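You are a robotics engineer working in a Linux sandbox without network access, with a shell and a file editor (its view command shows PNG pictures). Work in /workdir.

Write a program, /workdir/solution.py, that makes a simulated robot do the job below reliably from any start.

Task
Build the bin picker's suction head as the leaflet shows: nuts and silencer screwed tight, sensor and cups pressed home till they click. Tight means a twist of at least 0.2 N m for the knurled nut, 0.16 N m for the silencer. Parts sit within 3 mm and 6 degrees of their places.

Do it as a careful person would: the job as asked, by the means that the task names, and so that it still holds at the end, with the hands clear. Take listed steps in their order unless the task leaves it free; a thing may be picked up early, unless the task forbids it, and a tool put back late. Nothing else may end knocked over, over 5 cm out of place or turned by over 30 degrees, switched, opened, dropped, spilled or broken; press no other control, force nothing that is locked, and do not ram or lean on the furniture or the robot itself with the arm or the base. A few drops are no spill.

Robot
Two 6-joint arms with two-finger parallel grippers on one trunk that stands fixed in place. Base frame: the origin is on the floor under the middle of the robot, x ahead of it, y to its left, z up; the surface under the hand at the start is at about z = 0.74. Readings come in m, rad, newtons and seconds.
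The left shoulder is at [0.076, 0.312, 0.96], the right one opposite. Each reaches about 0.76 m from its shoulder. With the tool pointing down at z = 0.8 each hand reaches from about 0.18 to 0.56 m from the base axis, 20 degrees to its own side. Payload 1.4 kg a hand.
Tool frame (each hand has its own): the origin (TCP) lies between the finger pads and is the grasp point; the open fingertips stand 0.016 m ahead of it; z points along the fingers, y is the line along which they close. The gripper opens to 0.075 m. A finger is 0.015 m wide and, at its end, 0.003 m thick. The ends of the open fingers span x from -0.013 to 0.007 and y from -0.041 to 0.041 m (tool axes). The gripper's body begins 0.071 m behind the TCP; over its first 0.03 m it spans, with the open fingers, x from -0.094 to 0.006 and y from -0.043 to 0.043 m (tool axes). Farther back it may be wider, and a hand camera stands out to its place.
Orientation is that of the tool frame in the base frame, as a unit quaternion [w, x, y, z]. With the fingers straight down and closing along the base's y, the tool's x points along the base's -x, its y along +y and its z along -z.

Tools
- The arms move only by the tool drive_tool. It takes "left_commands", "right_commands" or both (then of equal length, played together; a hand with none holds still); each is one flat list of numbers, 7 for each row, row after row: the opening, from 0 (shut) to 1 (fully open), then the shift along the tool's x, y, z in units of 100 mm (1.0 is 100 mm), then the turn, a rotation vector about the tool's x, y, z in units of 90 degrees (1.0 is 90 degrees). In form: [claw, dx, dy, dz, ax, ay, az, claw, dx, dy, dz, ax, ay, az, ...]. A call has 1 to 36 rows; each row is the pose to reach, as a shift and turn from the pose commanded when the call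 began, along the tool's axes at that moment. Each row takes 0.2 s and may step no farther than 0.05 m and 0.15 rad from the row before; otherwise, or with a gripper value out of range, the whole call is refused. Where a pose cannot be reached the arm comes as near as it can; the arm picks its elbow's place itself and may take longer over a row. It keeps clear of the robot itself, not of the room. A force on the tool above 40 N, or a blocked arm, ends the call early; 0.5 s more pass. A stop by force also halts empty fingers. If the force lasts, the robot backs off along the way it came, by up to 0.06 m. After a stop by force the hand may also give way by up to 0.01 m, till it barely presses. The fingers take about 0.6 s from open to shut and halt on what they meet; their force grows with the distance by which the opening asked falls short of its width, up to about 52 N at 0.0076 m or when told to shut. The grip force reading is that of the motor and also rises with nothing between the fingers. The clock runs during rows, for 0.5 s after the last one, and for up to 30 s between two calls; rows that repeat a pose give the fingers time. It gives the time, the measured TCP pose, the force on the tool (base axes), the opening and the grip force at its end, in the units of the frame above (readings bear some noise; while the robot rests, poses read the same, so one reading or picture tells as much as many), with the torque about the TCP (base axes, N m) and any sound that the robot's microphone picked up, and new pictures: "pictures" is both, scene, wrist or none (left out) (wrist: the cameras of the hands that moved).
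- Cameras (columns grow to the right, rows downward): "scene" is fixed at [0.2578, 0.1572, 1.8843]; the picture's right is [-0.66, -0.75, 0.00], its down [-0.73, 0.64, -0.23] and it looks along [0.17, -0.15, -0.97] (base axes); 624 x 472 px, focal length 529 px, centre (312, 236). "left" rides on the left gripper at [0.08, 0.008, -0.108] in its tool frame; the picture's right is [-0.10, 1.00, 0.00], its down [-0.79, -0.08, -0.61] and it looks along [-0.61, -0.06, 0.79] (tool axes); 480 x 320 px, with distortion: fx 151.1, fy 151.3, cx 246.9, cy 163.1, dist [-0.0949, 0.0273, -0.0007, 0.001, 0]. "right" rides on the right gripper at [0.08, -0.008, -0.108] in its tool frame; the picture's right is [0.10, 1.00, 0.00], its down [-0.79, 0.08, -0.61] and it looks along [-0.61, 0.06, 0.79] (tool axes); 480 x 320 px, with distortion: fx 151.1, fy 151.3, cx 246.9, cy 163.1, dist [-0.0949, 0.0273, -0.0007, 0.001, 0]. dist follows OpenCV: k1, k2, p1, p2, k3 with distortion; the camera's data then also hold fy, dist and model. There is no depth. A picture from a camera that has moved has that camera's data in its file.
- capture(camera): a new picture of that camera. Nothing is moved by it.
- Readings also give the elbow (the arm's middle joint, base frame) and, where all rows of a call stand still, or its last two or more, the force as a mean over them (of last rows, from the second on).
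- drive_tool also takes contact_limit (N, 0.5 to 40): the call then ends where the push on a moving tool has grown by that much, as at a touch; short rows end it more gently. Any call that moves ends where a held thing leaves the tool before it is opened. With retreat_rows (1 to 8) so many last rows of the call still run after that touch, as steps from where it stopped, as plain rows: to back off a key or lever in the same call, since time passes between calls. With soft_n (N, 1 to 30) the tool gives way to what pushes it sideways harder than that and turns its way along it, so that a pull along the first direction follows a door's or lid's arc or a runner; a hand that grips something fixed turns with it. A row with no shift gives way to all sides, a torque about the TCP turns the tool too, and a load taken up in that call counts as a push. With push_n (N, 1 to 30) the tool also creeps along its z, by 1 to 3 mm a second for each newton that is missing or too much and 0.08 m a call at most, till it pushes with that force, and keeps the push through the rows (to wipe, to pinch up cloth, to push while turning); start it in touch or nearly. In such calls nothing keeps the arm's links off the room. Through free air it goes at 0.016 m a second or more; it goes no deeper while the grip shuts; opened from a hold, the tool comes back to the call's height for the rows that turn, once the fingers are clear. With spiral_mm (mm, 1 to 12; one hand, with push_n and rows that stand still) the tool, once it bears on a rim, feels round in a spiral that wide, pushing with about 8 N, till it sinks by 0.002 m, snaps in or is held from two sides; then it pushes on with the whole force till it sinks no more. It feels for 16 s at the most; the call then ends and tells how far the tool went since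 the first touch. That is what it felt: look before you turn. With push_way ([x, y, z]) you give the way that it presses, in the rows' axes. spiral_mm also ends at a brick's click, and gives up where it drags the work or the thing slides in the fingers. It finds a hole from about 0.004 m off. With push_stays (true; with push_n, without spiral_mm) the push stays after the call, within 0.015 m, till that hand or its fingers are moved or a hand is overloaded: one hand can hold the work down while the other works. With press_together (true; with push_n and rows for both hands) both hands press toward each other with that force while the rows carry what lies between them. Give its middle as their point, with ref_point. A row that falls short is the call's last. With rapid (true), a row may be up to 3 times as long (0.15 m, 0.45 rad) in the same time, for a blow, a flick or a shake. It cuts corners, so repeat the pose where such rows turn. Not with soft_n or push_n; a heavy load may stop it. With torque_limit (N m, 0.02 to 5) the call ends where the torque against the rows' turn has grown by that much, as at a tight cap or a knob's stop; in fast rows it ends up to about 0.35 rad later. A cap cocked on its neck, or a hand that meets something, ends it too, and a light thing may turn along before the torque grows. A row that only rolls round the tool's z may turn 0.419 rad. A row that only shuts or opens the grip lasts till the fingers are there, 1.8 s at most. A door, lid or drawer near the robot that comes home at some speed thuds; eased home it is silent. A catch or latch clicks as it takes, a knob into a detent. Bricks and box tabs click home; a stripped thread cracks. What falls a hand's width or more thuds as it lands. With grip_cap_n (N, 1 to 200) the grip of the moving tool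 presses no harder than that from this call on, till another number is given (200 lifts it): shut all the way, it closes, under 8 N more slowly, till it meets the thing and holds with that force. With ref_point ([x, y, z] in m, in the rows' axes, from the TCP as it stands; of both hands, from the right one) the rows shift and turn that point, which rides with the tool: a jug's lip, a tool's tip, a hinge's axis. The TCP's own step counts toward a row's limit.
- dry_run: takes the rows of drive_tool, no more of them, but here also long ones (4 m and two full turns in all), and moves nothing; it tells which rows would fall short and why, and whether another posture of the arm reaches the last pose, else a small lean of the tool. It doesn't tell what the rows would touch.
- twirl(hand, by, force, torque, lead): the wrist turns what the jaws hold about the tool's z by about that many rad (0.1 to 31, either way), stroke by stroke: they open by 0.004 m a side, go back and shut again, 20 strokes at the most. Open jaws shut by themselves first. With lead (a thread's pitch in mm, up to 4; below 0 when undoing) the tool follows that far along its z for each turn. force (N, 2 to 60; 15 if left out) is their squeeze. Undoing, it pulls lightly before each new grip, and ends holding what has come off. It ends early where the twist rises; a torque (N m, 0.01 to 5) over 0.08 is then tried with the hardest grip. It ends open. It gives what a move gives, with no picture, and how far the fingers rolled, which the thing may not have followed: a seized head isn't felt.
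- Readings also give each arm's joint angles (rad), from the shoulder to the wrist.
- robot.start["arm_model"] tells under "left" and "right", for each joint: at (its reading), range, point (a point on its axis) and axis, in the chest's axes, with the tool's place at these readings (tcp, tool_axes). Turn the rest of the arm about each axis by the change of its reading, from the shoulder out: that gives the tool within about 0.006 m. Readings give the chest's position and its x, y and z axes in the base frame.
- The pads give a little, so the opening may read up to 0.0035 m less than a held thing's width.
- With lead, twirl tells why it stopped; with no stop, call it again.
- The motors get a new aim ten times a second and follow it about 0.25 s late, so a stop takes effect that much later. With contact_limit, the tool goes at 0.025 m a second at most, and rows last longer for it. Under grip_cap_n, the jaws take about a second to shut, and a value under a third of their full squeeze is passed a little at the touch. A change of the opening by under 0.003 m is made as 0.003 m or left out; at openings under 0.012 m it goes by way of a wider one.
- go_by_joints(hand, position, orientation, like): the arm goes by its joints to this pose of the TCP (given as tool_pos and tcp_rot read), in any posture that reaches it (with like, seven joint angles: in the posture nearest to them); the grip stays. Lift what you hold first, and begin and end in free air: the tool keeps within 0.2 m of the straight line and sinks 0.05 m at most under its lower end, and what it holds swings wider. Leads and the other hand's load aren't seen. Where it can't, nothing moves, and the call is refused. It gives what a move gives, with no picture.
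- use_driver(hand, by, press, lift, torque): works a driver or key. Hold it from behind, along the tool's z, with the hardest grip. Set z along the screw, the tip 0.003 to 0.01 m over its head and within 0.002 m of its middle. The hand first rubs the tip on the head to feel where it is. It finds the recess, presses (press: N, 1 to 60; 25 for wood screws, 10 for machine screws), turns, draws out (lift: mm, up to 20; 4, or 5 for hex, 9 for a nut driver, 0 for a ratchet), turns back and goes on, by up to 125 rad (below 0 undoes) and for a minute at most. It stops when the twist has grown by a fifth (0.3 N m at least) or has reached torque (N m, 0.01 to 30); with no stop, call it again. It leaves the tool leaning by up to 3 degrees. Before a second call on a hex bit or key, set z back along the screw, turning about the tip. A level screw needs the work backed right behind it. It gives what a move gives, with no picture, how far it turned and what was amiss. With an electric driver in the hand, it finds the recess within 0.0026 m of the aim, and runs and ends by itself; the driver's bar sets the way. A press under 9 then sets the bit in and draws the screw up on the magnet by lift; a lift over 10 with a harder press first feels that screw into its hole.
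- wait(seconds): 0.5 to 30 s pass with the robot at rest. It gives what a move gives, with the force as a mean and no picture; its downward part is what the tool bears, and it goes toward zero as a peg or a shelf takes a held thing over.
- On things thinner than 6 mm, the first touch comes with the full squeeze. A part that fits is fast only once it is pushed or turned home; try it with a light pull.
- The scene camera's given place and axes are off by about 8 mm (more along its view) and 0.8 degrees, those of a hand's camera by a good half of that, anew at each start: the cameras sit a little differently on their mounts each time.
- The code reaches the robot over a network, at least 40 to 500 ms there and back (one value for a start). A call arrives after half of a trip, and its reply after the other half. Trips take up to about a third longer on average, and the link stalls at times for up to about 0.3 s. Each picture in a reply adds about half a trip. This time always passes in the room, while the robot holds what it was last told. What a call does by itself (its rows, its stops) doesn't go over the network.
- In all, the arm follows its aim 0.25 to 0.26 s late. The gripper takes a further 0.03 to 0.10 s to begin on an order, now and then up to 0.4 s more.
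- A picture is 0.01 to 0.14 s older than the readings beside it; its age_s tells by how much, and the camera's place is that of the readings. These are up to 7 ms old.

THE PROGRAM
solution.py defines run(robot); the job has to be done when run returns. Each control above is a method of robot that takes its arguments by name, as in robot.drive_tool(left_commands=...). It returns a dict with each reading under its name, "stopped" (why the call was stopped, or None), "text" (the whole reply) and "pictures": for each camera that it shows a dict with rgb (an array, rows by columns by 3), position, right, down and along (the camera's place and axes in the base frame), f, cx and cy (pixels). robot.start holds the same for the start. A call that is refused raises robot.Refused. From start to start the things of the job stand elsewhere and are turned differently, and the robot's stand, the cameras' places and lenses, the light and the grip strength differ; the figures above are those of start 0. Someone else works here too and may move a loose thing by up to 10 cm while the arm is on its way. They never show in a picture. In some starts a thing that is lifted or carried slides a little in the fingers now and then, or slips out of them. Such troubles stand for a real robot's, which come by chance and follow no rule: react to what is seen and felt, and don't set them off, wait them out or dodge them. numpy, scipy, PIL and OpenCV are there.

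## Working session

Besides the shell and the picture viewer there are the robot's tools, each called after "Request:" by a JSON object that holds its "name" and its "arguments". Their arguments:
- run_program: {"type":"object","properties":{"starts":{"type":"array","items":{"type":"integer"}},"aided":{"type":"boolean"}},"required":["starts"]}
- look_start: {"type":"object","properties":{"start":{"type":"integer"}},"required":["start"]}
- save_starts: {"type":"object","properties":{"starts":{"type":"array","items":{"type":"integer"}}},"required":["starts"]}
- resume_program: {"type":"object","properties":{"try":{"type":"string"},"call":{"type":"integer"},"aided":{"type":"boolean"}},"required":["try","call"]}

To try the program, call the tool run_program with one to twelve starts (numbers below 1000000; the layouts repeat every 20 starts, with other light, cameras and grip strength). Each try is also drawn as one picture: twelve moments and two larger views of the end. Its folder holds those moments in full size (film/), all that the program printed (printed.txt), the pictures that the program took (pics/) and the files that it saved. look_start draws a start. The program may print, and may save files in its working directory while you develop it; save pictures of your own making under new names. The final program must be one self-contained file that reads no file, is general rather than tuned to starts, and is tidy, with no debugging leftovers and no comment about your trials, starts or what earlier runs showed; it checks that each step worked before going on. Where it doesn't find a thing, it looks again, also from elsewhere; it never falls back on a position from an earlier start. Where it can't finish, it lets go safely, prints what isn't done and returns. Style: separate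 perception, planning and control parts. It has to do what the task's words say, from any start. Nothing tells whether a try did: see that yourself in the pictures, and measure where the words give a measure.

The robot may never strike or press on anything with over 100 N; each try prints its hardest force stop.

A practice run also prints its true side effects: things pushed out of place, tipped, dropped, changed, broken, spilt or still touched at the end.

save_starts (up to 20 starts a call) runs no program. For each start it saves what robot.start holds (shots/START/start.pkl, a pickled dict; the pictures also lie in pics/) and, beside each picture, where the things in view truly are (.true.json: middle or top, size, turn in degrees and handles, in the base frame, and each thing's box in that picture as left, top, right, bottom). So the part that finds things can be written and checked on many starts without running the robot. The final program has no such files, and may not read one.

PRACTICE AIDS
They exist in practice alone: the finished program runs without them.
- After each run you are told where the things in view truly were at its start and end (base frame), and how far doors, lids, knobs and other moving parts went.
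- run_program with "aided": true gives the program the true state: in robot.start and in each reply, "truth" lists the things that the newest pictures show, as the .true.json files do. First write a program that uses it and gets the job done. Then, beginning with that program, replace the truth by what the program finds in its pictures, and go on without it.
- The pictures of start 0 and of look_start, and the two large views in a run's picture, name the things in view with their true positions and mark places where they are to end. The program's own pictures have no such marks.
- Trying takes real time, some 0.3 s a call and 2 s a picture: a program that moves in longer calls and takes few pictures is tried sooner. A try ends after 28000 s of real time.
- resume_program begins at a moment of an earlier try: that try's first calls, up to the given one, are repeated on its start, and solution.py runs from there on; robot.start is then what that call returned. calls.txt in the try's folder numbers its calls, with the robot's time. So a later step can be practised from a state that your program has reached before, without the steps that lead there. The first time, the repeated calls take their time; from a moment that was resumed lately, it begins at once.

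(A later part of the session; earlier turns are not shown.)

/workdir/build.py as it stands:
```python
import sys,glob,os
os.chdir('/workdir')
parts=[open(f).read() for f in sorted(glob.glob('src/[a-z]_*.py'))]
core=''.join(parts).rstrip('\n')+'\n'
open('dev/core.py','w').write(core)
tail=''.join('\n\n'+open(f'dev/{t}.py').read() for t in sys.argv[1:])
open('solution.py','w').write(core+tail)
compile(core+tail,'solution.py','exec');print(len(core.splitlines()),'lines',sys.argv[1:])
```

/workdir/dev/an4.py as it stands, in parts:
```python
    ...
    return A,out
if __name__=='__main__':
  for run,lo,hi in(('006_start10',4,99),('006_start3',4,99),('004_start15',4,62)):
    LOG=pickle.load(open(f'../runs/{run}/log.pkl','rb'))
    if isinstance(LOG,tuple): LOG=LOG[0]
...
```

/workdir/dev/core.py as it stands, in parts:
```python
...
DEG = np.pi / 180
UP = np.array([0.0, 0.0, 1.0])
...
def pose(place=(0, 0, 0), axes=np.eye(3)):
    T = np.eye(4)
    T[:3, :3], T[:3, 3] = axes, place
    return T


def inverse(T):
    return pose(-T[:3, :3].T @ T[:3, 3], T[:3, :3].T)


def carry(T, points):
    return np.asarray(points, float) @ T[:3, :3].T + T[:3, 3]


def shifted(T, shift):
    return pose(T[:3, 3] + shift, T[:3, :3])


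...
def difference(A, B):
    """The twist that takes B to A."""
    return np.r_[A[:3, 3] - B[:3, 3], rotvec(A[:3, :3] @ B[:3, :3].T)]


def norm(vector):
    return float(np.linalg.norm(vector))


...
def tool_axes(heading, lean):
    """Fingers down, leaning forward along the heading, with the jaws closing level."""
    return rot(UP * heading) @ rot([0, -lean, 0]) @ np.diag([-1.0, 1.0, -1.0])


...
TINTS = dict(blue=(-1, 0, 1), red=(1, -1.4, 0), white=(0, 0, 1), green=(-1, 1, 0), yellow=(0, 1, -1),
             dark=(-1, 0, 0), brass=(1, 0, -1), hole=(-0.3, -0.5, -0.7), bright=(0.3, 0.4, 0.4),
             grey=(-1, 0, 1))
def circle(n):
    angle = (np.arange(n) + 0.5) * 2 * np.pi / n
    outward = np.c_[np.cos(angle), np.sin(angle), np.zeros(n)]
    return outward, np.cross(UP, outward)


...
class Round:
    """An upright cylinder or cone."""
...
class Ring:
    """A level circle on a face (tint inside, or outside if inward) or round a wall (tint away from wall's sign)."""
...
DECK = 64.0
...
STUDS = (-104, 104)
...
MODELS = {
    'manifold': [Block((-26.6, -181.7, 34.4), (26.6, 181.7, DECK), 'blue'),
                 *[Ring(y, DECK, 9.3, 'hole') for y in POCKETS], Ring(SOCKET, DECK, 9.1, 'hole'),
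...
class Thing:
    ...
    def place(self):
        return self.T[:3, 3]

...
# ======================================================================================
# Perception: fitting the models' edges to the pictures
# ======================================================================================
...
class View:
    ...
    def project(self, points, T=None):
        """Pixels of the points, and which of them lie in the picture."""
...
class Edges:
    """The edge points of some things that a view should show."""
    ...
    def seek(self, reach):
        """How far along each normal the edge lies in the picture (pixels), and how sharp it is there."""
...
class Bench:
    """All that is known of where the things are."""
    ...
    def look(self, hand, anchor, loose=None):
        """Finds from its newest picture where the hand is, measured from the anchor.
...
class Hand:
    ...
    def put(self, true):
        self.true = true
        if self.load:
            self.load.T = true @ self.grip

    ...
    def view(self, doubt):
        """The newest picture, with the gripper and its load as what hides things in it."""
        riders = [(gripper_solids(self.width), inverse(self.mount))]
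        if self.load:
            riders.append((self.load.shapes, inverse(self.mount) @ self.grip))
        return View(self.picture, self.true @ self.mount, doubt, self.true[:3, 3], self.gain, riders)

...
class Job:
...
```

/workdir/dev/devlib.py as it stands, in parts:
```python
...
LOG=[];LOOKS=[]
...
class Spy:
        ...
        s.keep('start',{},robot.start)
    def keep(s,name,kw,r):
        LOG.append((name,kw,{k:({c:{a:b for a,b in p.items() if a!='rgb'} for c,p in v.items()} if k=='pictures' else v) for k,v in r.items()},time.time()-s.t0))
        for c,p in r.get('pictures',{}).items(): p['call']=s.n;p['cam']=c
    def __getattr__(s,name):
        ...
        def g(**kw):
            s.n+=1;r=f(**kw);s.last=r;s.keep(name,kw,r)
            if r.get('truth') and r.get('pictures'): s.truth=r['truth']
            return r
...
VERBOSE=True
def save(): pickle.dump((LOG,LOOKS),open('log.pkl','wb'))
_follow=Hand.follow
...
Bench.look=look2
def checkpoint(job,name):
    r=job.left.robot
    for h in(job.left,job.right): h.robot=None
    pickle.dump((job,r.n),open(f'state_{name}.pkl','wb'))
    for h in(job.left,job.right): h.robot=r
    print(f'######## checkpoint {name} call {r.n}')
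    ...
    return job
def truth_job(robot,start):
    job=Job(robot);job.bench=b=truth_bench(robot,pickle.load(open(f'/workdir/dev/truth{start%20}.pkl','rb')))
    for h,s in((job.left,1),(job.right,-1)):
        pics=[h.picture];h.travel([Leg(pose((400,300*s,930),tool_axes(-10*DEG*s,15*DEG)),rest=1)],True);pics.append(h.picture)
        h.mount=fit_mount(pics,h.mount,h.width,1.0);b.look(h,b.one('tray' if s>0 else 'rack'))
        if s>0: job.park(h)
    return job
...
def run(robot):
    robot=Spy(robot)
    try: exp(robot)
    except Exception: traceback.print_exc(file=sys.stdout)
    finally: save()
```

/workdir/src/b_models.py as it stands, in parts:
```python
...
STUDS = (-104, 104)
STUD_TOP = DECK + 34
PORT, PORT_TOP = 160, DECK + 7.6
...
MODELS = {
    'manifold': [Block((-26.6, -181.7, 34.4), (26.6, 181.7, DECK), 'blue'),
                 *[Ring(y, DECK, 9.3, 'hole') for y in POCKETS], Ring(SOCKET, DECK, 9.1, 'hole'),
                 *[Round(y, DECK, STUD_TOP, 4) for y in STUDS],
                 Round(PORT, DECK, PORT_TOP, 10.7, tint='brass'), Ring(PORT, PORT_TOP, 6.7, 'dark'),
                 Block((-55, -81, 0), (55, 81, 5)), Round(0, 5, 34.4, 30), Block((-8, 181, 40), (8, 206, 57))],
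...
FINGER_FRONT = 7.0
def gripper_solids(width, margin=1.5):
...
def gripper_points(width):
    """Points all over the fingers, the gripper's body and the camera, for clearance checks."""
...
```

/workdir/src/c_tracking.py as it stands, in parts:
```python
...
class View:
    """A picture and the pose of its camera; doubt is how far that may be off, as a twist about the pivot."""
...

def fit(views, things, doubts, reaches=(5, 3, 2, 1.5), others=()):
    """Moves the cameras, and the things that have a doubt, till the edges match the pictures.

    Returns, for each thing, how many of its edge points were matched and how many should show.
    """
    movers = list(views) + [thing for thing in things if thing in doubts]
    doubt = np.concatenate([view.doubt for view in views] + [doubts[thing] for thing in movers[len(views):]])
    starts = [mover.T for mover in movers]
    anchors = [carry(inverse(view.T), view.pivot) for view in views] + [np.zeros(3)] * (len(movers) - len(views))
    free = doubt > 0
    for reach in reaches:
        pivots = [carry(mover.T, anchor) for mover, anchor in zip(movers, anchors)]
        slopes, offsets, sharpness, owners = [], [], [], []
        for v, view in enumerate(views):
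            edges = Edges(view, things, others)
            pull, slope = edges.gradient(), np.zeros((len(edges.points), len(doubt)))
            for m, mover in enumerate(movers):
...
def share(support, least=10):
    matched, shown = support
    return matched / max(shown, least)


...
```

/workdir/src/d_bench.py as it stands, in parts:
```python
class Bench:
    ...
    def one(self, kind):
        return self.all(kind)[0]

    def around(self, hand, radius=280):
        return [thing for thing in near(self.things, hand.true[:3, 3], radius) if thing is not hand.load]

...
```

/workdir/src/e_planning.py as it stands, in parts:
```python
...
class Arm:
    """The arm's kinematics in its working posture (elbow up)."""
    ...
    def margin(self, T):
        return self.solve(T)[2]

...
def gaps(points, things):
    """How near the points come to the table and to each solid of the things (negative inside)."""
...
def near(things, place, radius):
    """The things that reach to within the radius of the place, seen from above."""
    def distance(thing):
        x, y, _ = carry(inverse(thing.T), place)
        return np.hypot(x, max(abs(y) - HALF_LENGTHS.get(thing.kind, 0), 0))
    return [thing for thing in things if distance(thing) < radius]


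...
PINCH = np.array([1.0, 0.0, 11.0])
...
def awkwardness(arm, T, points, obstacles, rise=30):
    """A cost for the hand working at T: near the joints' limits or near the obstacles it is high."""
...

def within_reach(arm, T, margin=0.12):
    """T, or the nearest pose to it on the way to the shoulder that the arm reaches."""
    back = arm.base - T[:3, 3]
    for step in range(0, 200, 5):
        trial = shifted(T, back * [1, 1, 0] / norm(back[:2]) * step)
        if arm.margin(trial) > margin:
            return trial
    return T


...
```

View /workdir/v/c.png

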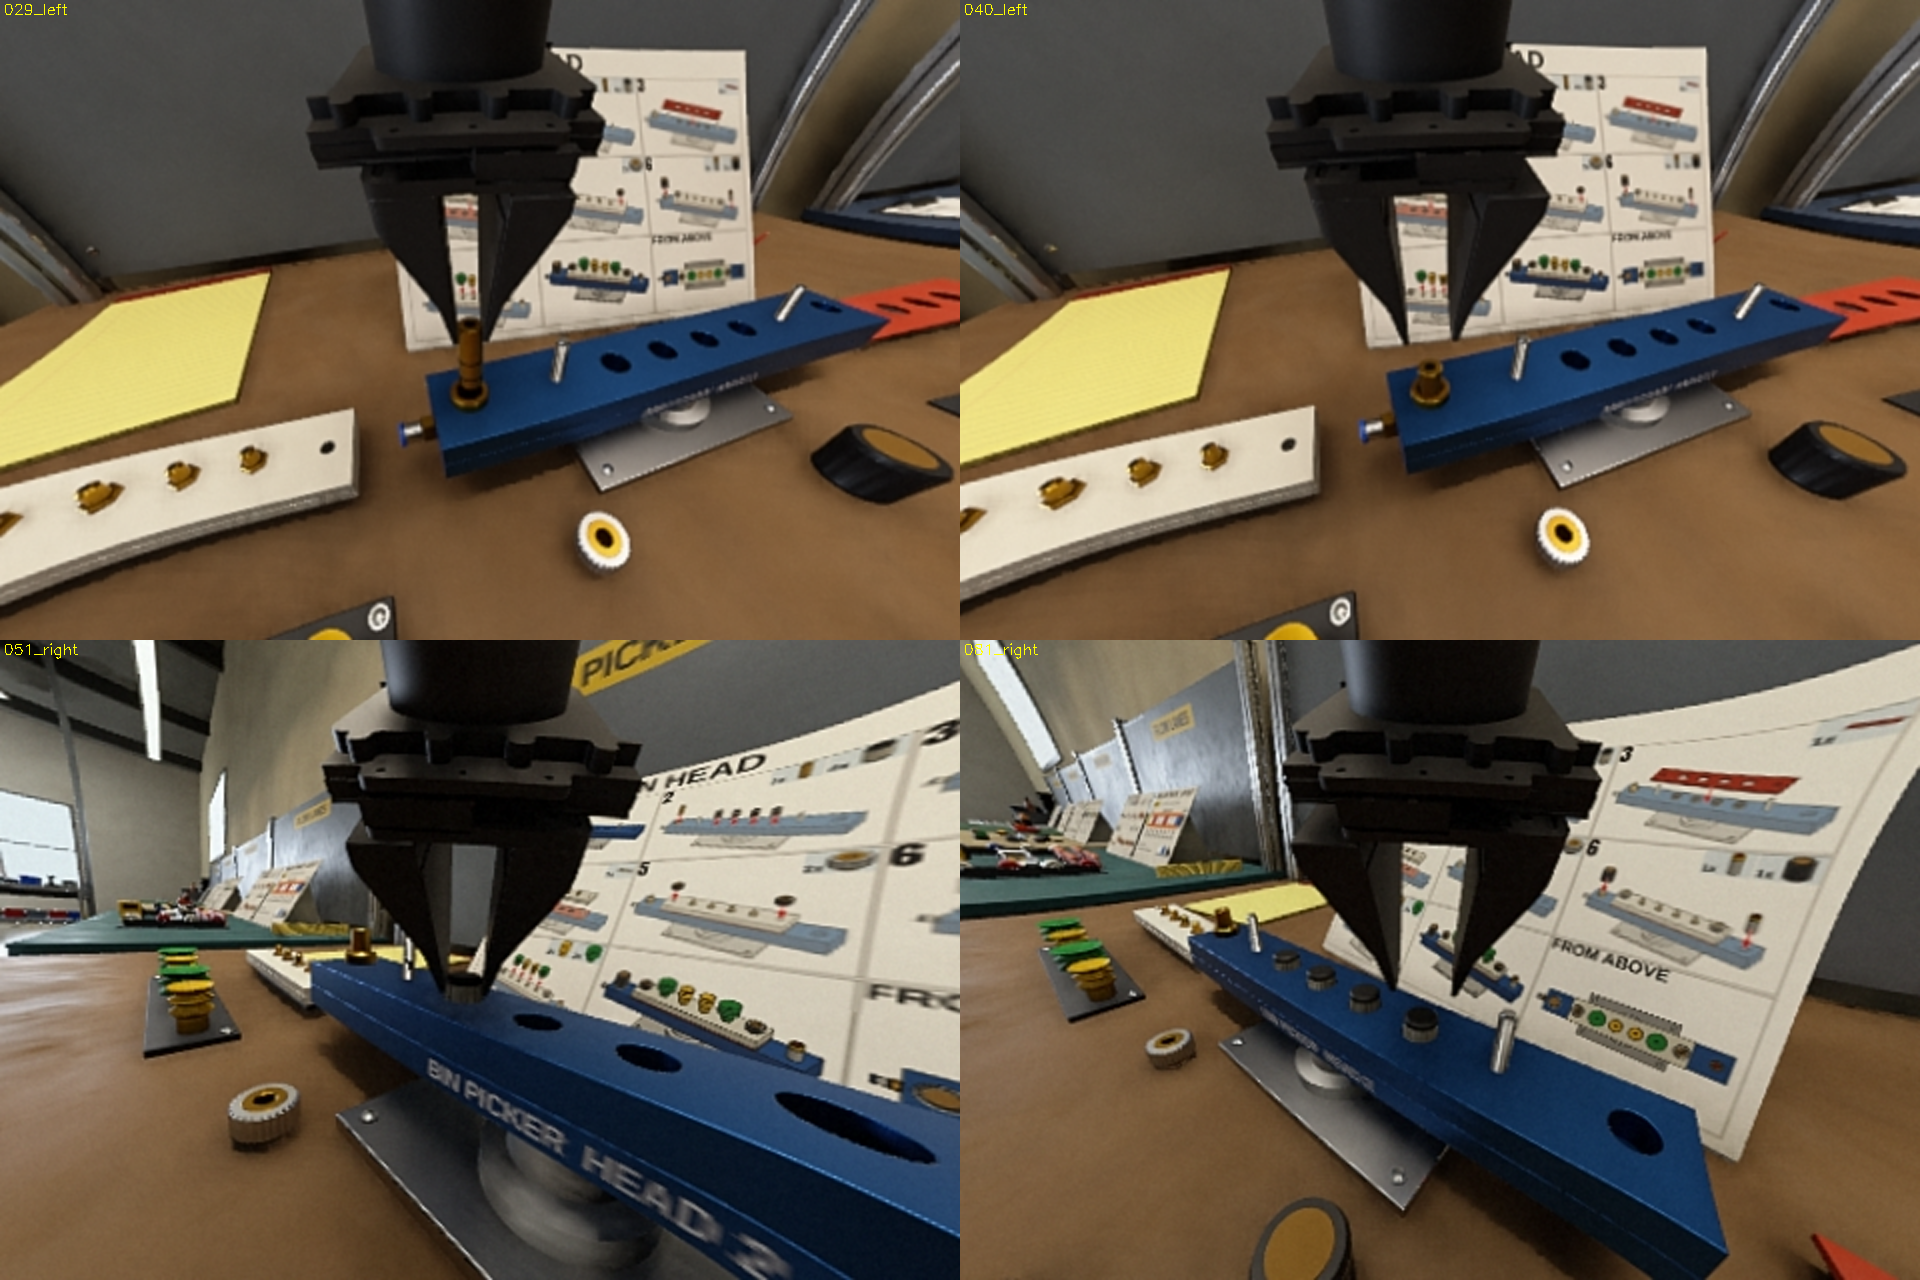

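```bash
cd /workdir && cat > dev/replay.py <<'EOF'
import sys,glob,pickle,cv2,numpy as np,types
sys.path.insert(0,'/workdir/dev')
from core import *
np.set_printoptions(suppress=True,linewidth=220,formatter={'float':lambda x:f'{x:.2f}'})
class Run:
    def __init__(s,d):
        s.d=d if d.startswith('/') else '/workdir/runs/'+d
        s.LOG,s.LOOKS=pickle.load(open(s.d+'/log.pkl','rb'))[:2]
        s.n0=s.LOG[0][1].get('n0',0);s.files={}
        for cam in('left','right','scene'):
            fs=sorted(glob.glob(f'{s.d}/pics/*_{cam}.png'),key=lambda f:int(f.split('/')[-1].split('_')[0]))
            cs=[i+s.n0 for i,l in enumerate(s.LOG) if cam in l[2].get('pictures',{})]
            for c,f in zip(cs[::-1],fs[::-1]): s.files[c,cam]=f
    def reply(s,call): return s.LOG[call-s.n0][2]
    def picture(s,call,cam):
        return dict(s.reply(call)['pictures'][cam],rgb=cv2.imread(s.files[call,cam])[...,::-1].copy())
    def rec(s,call): return [r for r in s.LOOKS if r['call']==call][-1]
    def scene(s,r,key='true'):
        b=Bench();b.things=[Thing(k,T) for k,T,h in r['things']]
        for t,(k,T,h) in zip(b.things,r['things']): t.home=None if h is None else b.things[h]
        h=Hand.__new__(Hand);h.side=r['side'];h.picture=s.picture(r['call'],r['side'])
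        h.mount,h.gain,h.width,h.grip,h.read,h.lag=[r[k] for k in('mount','gain','width','grip','read','lag')]
        h.load=None if r['load'] is None else b.things[r['load']]
        h.drift=types.SimpleNamespace(looks=[0,0,0],learn=lambda*a:None);h.put(r.get(key,r['pred']))
        return b,h,b.things[r['anchor']],{b.things[i]:d for i,d in r['loose'].items()}
def overlay(view,things,scale=3,box=None,others=()):
    im=np.clip(view.image,0,255).astype(np.uint8)[...,::-1]
    im=cv2.resize(im,None,fx=scale,fy=scale,interpolation=cv2.INTER_CUBIC)
    e=Edges(view,things,others);o,sh=e.seek(1.5)
    for p,a,b in zip(e.pixels,o,sh):
        cv2.circle(im,tuple(np.round((p+0.5)*scale*16-8).astype(int)),16,(0,255,0) if b>5 and abs(a)<0.8 else(255,0,255),-1,cv2.LINE_AA,4)
    if 'dist' in view.picture: im=im[::-1,::-1]
    if box: im=im[box[1]*scale:box[3]*scale,box[0]*scale:box[2]*scale]
    return np.ascontiguousarray(im)
def grid(ims,cols,out='/workdir/v/c.png'):
    ims=list(ims)
    while len(ims)%cols: ims.append(ims[0]*0)
    cv2.imwrite(out,np.vstack([np.hstack(ims[i:i+cols]) for i in range(0,len(ims),cols)]))
def show(run,calls,cols=2,scale=2,box=None,draw=True):
    ims=[]
    for c in calls:
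        b,h,a,l=run.scene(run.rec(c));v=h.view((0,)*6)
        if h.load: v.riders=v.riders[:1]
        im=overlay(v,b.things if draw else [],scale,box);cv2.putText(im,str(c),(3,14),0,0.5,(0,255,255),1);ims.append(im)
    grid(ims,cols)
if __name__=='__main__':
    show(Run(sys.argv[1]),[abs(int(a)) for a in sys.argv[5:]],int(sys.argv[2]),int(sys.argv[3]),eval(sys.argv[4]),not sys.argv[5].startswith('-'))
EOF
sed -i "s/brass=(1, 0, -1)/brass=(0.4, -0.2, -1)/" src/b_models.py && python3 build.py && cat > dev/t1.py <<'EOF'
from replay import *
r=Run('007_start10')
for rec in r.LOOKS:
    if rec['loose']:
        b,h,a,l=r.scene(rec,'pred');q=b.look(h,a,l)
        tr=[t for t in r.reply(rec['call'])['truth'] if 'nozzle' in t['name']]
        print(rec['call'],[(round(q[t],2),t.place) for t in l],tr[0]['centre'])
# stud height
res=[]
for rec in r.LOOKS:
    b,h,a,l=r.scene(rec)
    if a.kind!='manifold':continue
    for y in STUDS:
        t=Thing('stud',a.T@pose((0,y,DECK)),[Round(0,0,34,4,tint='white',n=12)])
        t.shapes=[Round(0,0,34,4,tint='bright',n=12)]
        v=h.view((0,)*6);d=norm(v.eye-t.place)
        if d<170 and rec['call']>25: res.append((rec['call'],y,round(d)))
print(res)
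EOF
cd dev && python3 t1.py; python3 replay.py 007_start10 2 6 "(130,140,290,240)" 26 27 57 59
```

```text
941 lines []
9 [(1.0, array([399.26, -61.58, 740.00]))] [0.4, -0.062, 0.76]
11 [(1.0, array([399.71, -61.28, 740.00]))] [0.4, -0.062, 0.76]
12 [(1.0, array([399.01, -60.13, 740.00]))] [0.4, -0.062, 0.76]
13 [(0.92, array([400.21, -60.05, 740.00]))] [0.401, -0.062, 0.76]
29 [(0.55, array([565.80, 209.80, 782.96]))] [0.565, 0.21, 0.808]
[(35, -104, 150), (36, -104, 139), (37, -104, 132), (38, -104, 142), (42, -104, 139), (43, -104, 131), (44, -104, 122), (45, -104, 135), (49, -104, 144), (50, -104, 134), (51, -104, 124), (52, -104, 141), (56, -104, 156), (57, -104, 145), (58, -104, 133), (59, -104, 149)]
```

View /workdir/v/c.png

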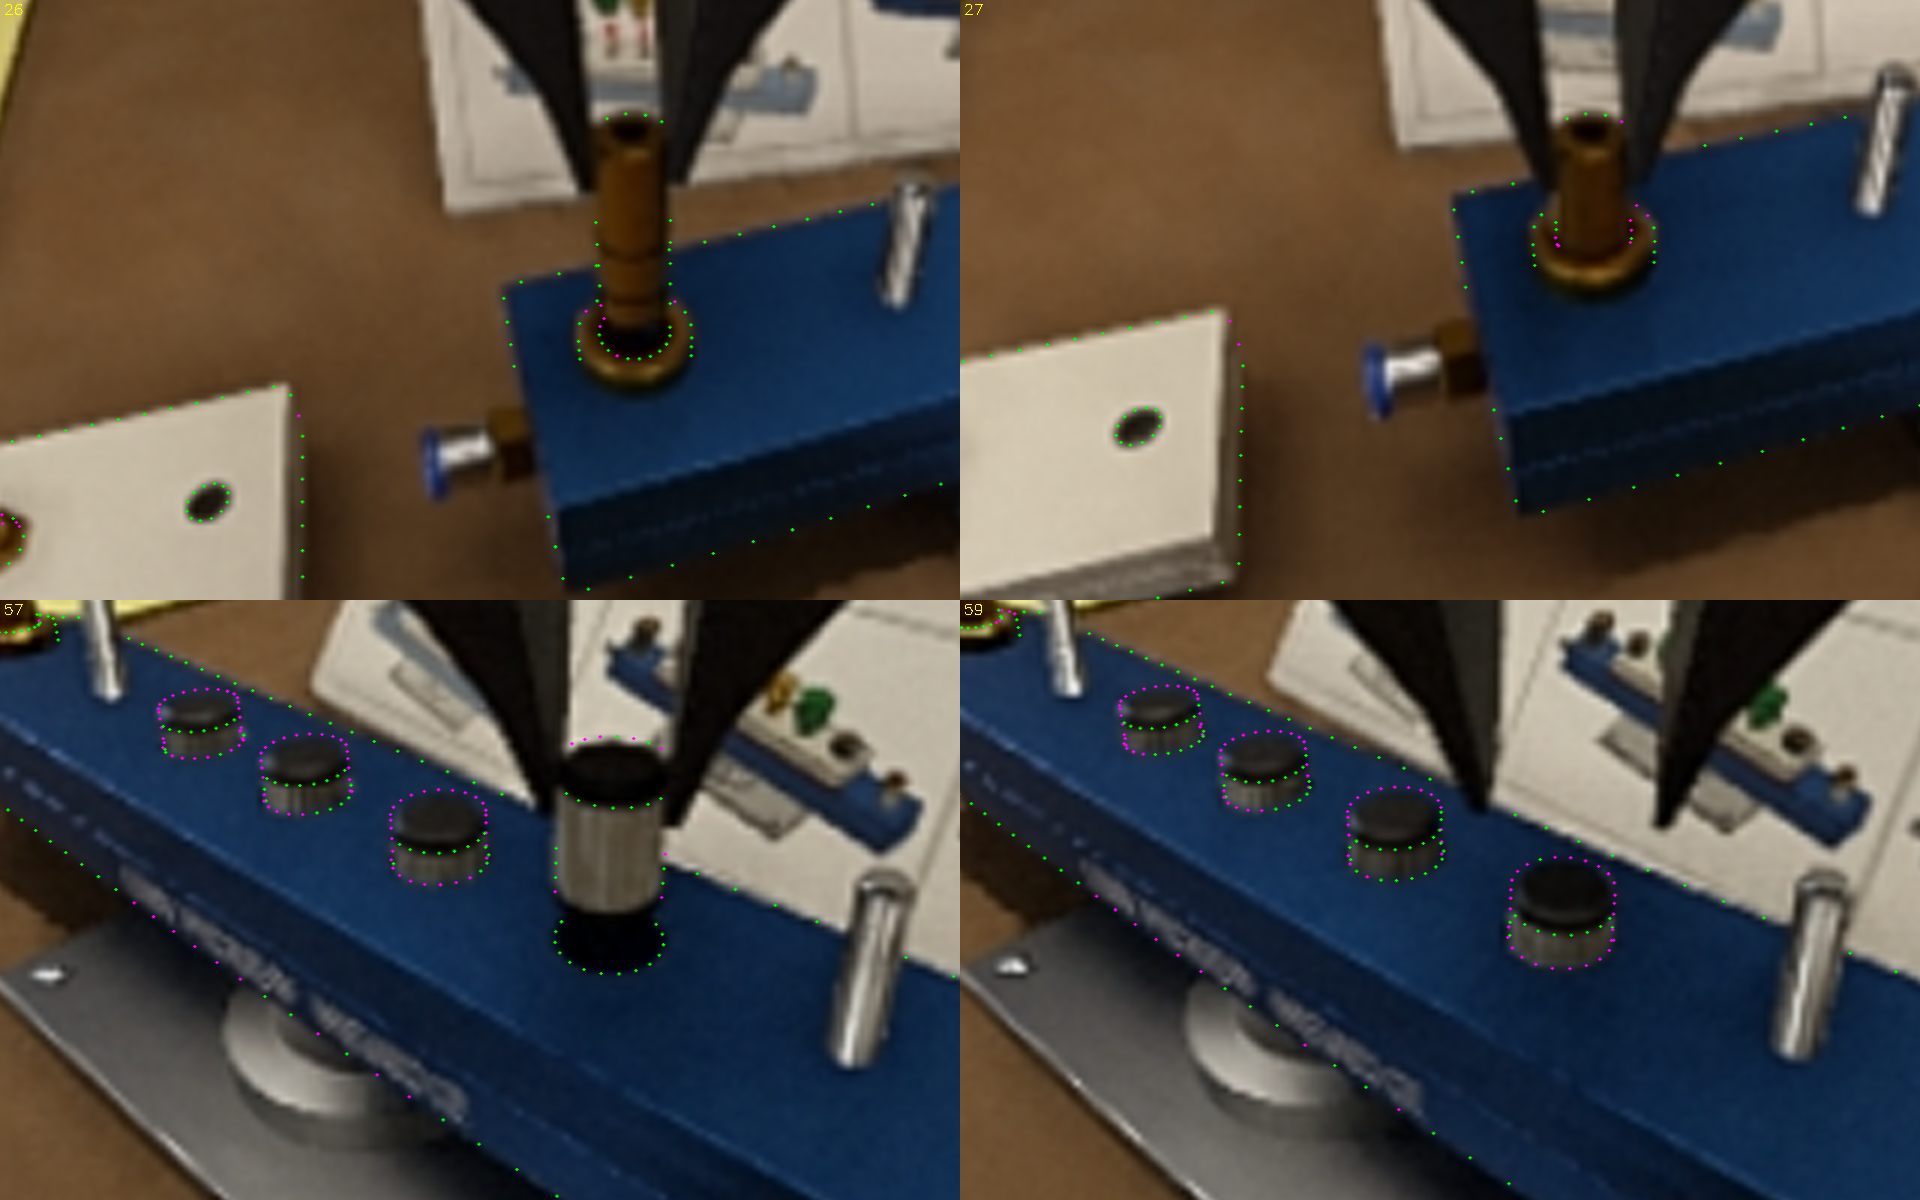

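```bash
cd /workdir/dev && cat > t2.py <<'EOF'
from replay import *
r=Run('007_start10')
ims=[]
for c,y in((58,-104),(59,-104),(51,-104),(27,104),(29,104),(44,-104)):
    b,h,a,l=r.scene(r.rec(c));v=h.view((0,)*6)
    t=Thing('stud',a.T@pose((0,y,DECK)),[Ring(0,z,4,'bright',n=12) for z in(0,30,36)])
    p=v.project(t.place[None]+UP*20)[0][0];x,yy=int(479-p[0]),int(319-p[1])
    ims.append(overlay(v,[t],10,(x-25,yy-30,x+25,yy+30)))
grid(ims,3)
EOF
python3 t2.py
```

```text
(no output)
```

View /workdir/v/c.png

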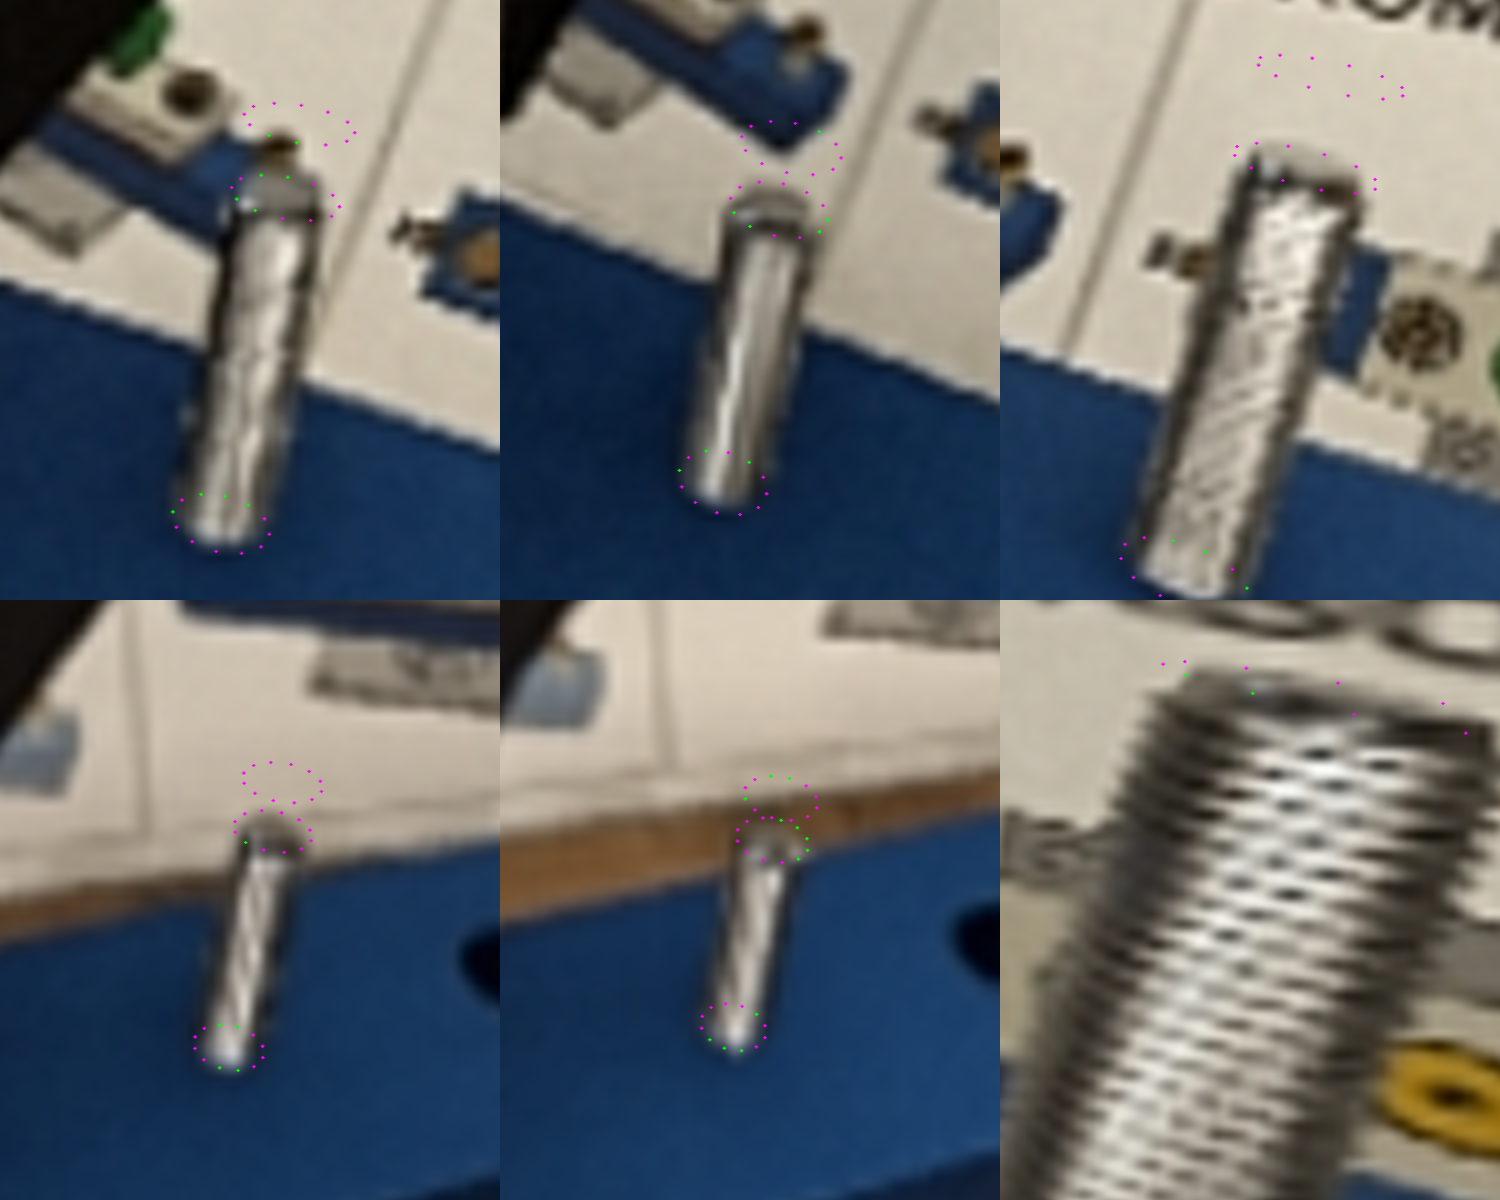

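```bash
cd /workdir && python3 - <<'EOF'
import re
def sub(f,a,b,n=1):
    s=open(f).read();assert s.count(a)>=1,(f,a);open(f,'w').write(s.replace(a,b,n))
sub('src/b_models.py','STUD_TOP = DECK + 34','STUD_TOP = DECK + 30')
sub('src/c_tracking.py','def fit(views, things, doubts, reaches=(5, 3, 2, 1.5), others=()):','def fit(views, things, doubts, reaches=(5, 3, 2, 1.5), others=(), hinge=(0, 0, 0)):')
sub('src/c_tracking.py','[np.zeros(3)] * (len(movers) - len(views))','[hinge] * (len(movers) - len(views))')
sub('src/c_tracking.py',"""    Returns, for each thing, how many""","""    Things turn about the hinge in their own frame. Returns, for each thing, how many""")
s=open('src/d_bench.py').read().rstrip('\n')+'''

    def inspect_load(self, hand, doubt, reaches=(4, 2.5, 1.5)):
        """Finds from its newest picture how the load lies in the fingers. Returns how well it showed."""
        to_tool = inverse(hand.true)
        load = Thing(hand.load.kind, hand.grip, hand.load.shapes)
        others = [Thing(thing.kind, to_tool @ thing.T, thing.shapes) for thing in self.around(hand)]
        view = View(hand.picture, hand.mount, gain=hand.gain, riders=[(gripper_solids(hand.width), inverse(hand.mount))])
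        support = fit([view], [load], {load: doubt}, reaches, others, carry(inverse(hand.grip), PINCH))
        return load.T, share(support[load])


'''
open('src/d_bench.py','w').write(s)
sub('src/e_planning.py','def within_reach(','''def plan_long_transfer(arm, thing, target, spots, opening, obstacles):
    """The tool's pose for pinching a long thing lengthwise, with the fingertips' corners at one of the spots on it."""
    options, points = [], gripper_points(opening)
    for spot in spots:
        for lean in np.arange(20, 61, 2.5) * DEG:
            axes = tool_axes(0, lean)
            relative = pose(spot - axes @ (FINGER_FRONT, 0, 16), axes)
            cost = sum(awkwardness(arm, T @ relative, points, near(obstacles, T[:3, 3], 250), 45) for T in (thing.T, target))
            options.append((cost + 2 * lean ** 2 + 0.02 * abs(spot[1]), thing.T @ relative))
    return min(options, key=lambda option: option[0])


def within_reach(''')
s=open('dev/devlib.py').read()
a=s.index('def checkpoint');b=s.index('def truth_job')
s=s[:a]+'''import types
_m=types.ModuleType('core');sys.modules['core']=_m
for _n,_c in list(globals().items()):
    if isinstance(_c,type) and _c.__module__==__name__: _c.__module__='core';setattr(_m,_n,_c)
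Hand.__getstate__=lambda h:{k:v for k,v in h.__dict__.items() if k not in('robot','reply','picture')}
Job.__getstate__=lambda h:{k:v for k,v in h.__dict__.items() if k not in('robot',)}
_names={id(v):k for k,v in MODELS.items()}
Thing.__getstate__=lambda t:dict(t.__dict__,shapes=_names.get(id(t.shapes),t.shapes))
def _ss(t,d): t.__dict__.update(d);t.shapes=MODELS[d['shapes']] if isinstance(d['shapes'],str) else d['shapes']
Thing.__setstate__=_ss
SNAPS={}
def mark(name): print(f'######## {name} call {ROBOT.n} t={ROBOT.last["time_s"]:.0f}')
def restore(robot,run,call):
    job=pickle.loads(pickle.load(open(f'/workdir/runs/{run}/snaps.pkl','rb'))[call]);robot.n=call;LOG[0][1]['n0']=call
    for p in robot.start.get('pictures',{}).values(): p['call']=call
    for h in(job.left,job.right): h.robot=robot;h.reply=robot.start;h.picture=robot.start.get('pictures',{}).get(h.side)
    job.robot=robot;robot.job=job
    return job
'''+s[b:]
s=s.replace("s.n+=1;r=f(**kw)","s.snap();s.n+=1;r=f(**kw)").replace("    def keep(s,name","    job=None\n    def snap(s):\n        if s.job: SNAPS[s.n]=pickle.dumps(s.job)\n    def keep(s,name")
s=s.replace("def save(): pickle.dump((LOG,LOOKS),open('log.pkl','wb'))","def save(): ROBOT.snap();pickle.dump((LOG,LOOKS),open('log.pkl','wb'));pickle.dump(SNAPS,open('snaps.pkl','wb'))")
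s=s.replace("    robot=Spy(robot)\n","    global ROBOT\n    ROBOT=robot=Spy(robot)\n").replace("job=Job(robot);job.bench","robot.job=job=Job(robot);job.bench")
open('dev/devlib.py','w').write(s)
EOF
python3 build.py && cd dev && cat > t3.py <<'EOF'
from replay import *
r=Run('007_start10');st=pickle.load(open('../shots/10/start.pkl','rb'))
b,h,a,l=r.scene(r.rec(59))
for sh in([0,0,0],[50,-50,0]):
  for t in b.things: t.T=shifted(t.T,sh)
  for side,kind,spots,op,z in(('right','gasket',[(0,0,0.3)],36,DECK+10),('right','gasket',[(0,-40,0.3)],36,DECK+10),('left','plate',[(0,0,19.8)],64,DECK+4),('left','plate',[(0,40,19.8)],64,DECK+4)):
    arm=Arm(st,side);t=b.one(kind);tg=a.T@pose((0,0,z))
    c,G=plan_long_transfer(arm,t,tg,[np.array(s,float) for s in spots],op,[x for x in b.things if x is not t and x.kind!='filter'])
    P=tg@inverse(t.T)@G
    print(sh,kind,spots,round(c,2),'lean',round(np.degrees(np.arccos(-G[2,2])),1),'margins',[round(arm.margin(x),2) for x in(G,shifted(G,UP*45),P,shifted(P,UP*45))], 'gap',gaps(carry(G,gripper_points(op)),[x for x in b.things if x is not t]).min().round(1),gaps(carry(P,gripper_points(op)),[x for x in b.things if x is not t and x.kind!='filter']).min().round(1))
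for rec in r.LOOKS:
    if rec['load'] is not None:
        b,h,a,l=r.scene(rec);G,q=b.inspect_load(h,(2,0.3,2,0.01,0.05,0.01))
        d=h.true@G;print(rec['call'],h.load.kind,round(q,2),d[:3,3]-h.load.place,difference(G,h.grip)[3:]/DEG,'foot',d[:3,3])
EOF
python3 t3.py
```

```text
962 lines []
[0, 0, 0] gasket [(0, 0, 0.3)] 1.28 lean 45.0 margins [np.float64(1.08), np.float64(1.1), np.float64(0.52), np.float64(0.41)] gap 14.3 10.3
[0, 0, 0] gasket [(0, -40, 0.3)] 1.77 lean 40.0 margins [np.float64(1.2), np.float64(1.24), np.float64(0.61), np.float64(0.5)] gap 14.3 10.3
[0, 0, 0] plate [(0, 0, 19.8)] 0.64 lean 32.5 margins [np.float64(1.02), np.float64(0.96), np.float64(0.62), np.float64(0.48)] gap 27.5 23.8
[0, 0, 0] plate [(0, 40, 19.8)] 1.26 lean 27.5 margins [np.float64(0.78), np.float64(0.71), np.float64(0.6), np.float64(0.45)] gap 29.3 21.3
[50, -50, 0] gasket [(0, 0, 0.3)] 1.37 lean 47.5 margins [np.float64(1.16), np.float64(1.15), np.float64(0.54), np.float64(0.45)] gap 14.3 10.3
[50, -50, 0] gasket [(0, -40, 0.3)] 1.9 lean 42.5 margins [np.float64(1.0), np.float64(0.97), np.float64(0.58), np.float64(0.47)] gap 9.7 10.3
[50, -50, 0] plate [(0, 0, 19.8)] 1.47 lean 47.5 margins [np.float64(1.17), np.float64(1.13), np.float64(0.52), np.float64(0.4)] gap 15.6 23.8
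[50, -50, 0] plate [(0, 40, 19.8)] 1.93 lean 42.5 margins [np.float64(1.0), np.float64(0.95), np.float64(0.55), np.float64(0.42)] gap 16.2 22.1
7 nozzle 1.0 [0.16 0.08 0.11] [0.03 -0.07 -0.01] foot [396.11 -56.25 752.88]
14 nozzle 1.0 [1.23 -0.14 0.03] [-0.00 -0.54 0.01] foot [566.47 208.70 831.24]
15 nozzle 0.93 [0.16 -0.13 0.11] [0.09 0.08 -0.04] foot [564.06 209.29 817.09]
16 nozzle 1.0 [1.37 -0.06 -0.49] [-0.11 -0.90 0.05] foot [566.72 209.18 819.30]
17 nozzle 0.93 [0.43 -0.07 -0.01] [0.05 -0.05 -0.01] foot [566.06 208.96 812.99]
18 nozzle 1.0 [1.09 0.01 -0.34] [-0.10 -0.59 0.05] foot [569.04 209.07 812.70]
20 nozzle 0.86 [1.52 -0.06 -0.37] [-0.14 -0.96 0.06] foot [565.53 208.66 815.67]
21 nozzle 0.93 [1.52 -0.03 -0.48] [-0.16 -0.99 0.07] foot [565.95 208.63 817.41]
22 nozzle 0.93 [1.61 -0.07 -0.43] [-0.15 -1.06 0.07] foot [567.22 208.54 818.55]
23 nozzle 0.86 [1.07 -0.03 -0.24] [-0.08 -0.58 0.04] foot [567.45 208.31 812.80]
24 nozzle 0.86 [1.10 -0.07 -0.21] [-0.06 -0.56 0.03] foot [568.81 209.15 812.77]
26 nozzle 1.0 [1.46 -0.02 -0.38] [-0.16 -0.93 0.07] foot [566.18 209.77 817.35]
27 nozzle 0.4 [0.16 -0.04 0.08] [0.02 -0.06 -0.01] foot [562.89 210.58 795.02]
28 nozzle 0.3 [0.36 -0.02 0.20] [-0.00 -0.10 0.01] foot [564.25 209.96 789.31]
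35 filter 0.54 [-0.14 0.00 0.18] [-0.03 -0.80 0.02] foot [566.48 107.90 835.38]
36 filter 0.62 [-0.50 -0.27 -0.10] [-0.03 0.59 0.02] foot [565.46 108.23 810.83]
37 filter 0.86 [-0.15 -0.10 -0.20] [0.02 0.43 -0.02] foot [565.84 109.38 788.84]
42 filter 0.54 [-0.23 -0.18 -0.16] [0.03 0.73 -0.03] foot [563.88 69.17 823.23]
43 filter 0.67 [-0.65 -0.31 -0.12] [-0.06 1.04 0.05] foot [565.18 69.03 810.26]
44 filter 1.0 [-0.14 -0.11 -0.17] [0.02 0.59 -0.02] foot [565.73 68.92 788.76]
49 filter 0.68 [-0.36 -0.23 -0.39] [-0.01 1.68 0.01] foot [563.67 30.01 822.68]
50 filter 0.81 [-0.35 -0.16 -0.27] [-0.02 1.49 0.01] foot [566.02 28.72 809.55]
51 filter 1.0 [-0.40 -0.23 -0.24] [-0.00 1.45 0.00] foot [564.50 28.44 789.72]
56 filter 0.65 [-0.55 -0.31 -0.74] [0.02 2.13 -0.01] foot [564.33 -9.94 824.41]
57 filter 0.87 [-0.57 -0.16 -0.61] [-0.07 1.72 0.04] foot [565.49 -9.55 810.85]
58 filter 0.86 [-0.31 -0.14 -0.50] [-0.02 0.99 0.01] foot [565.22 -10.68 789.95]
```

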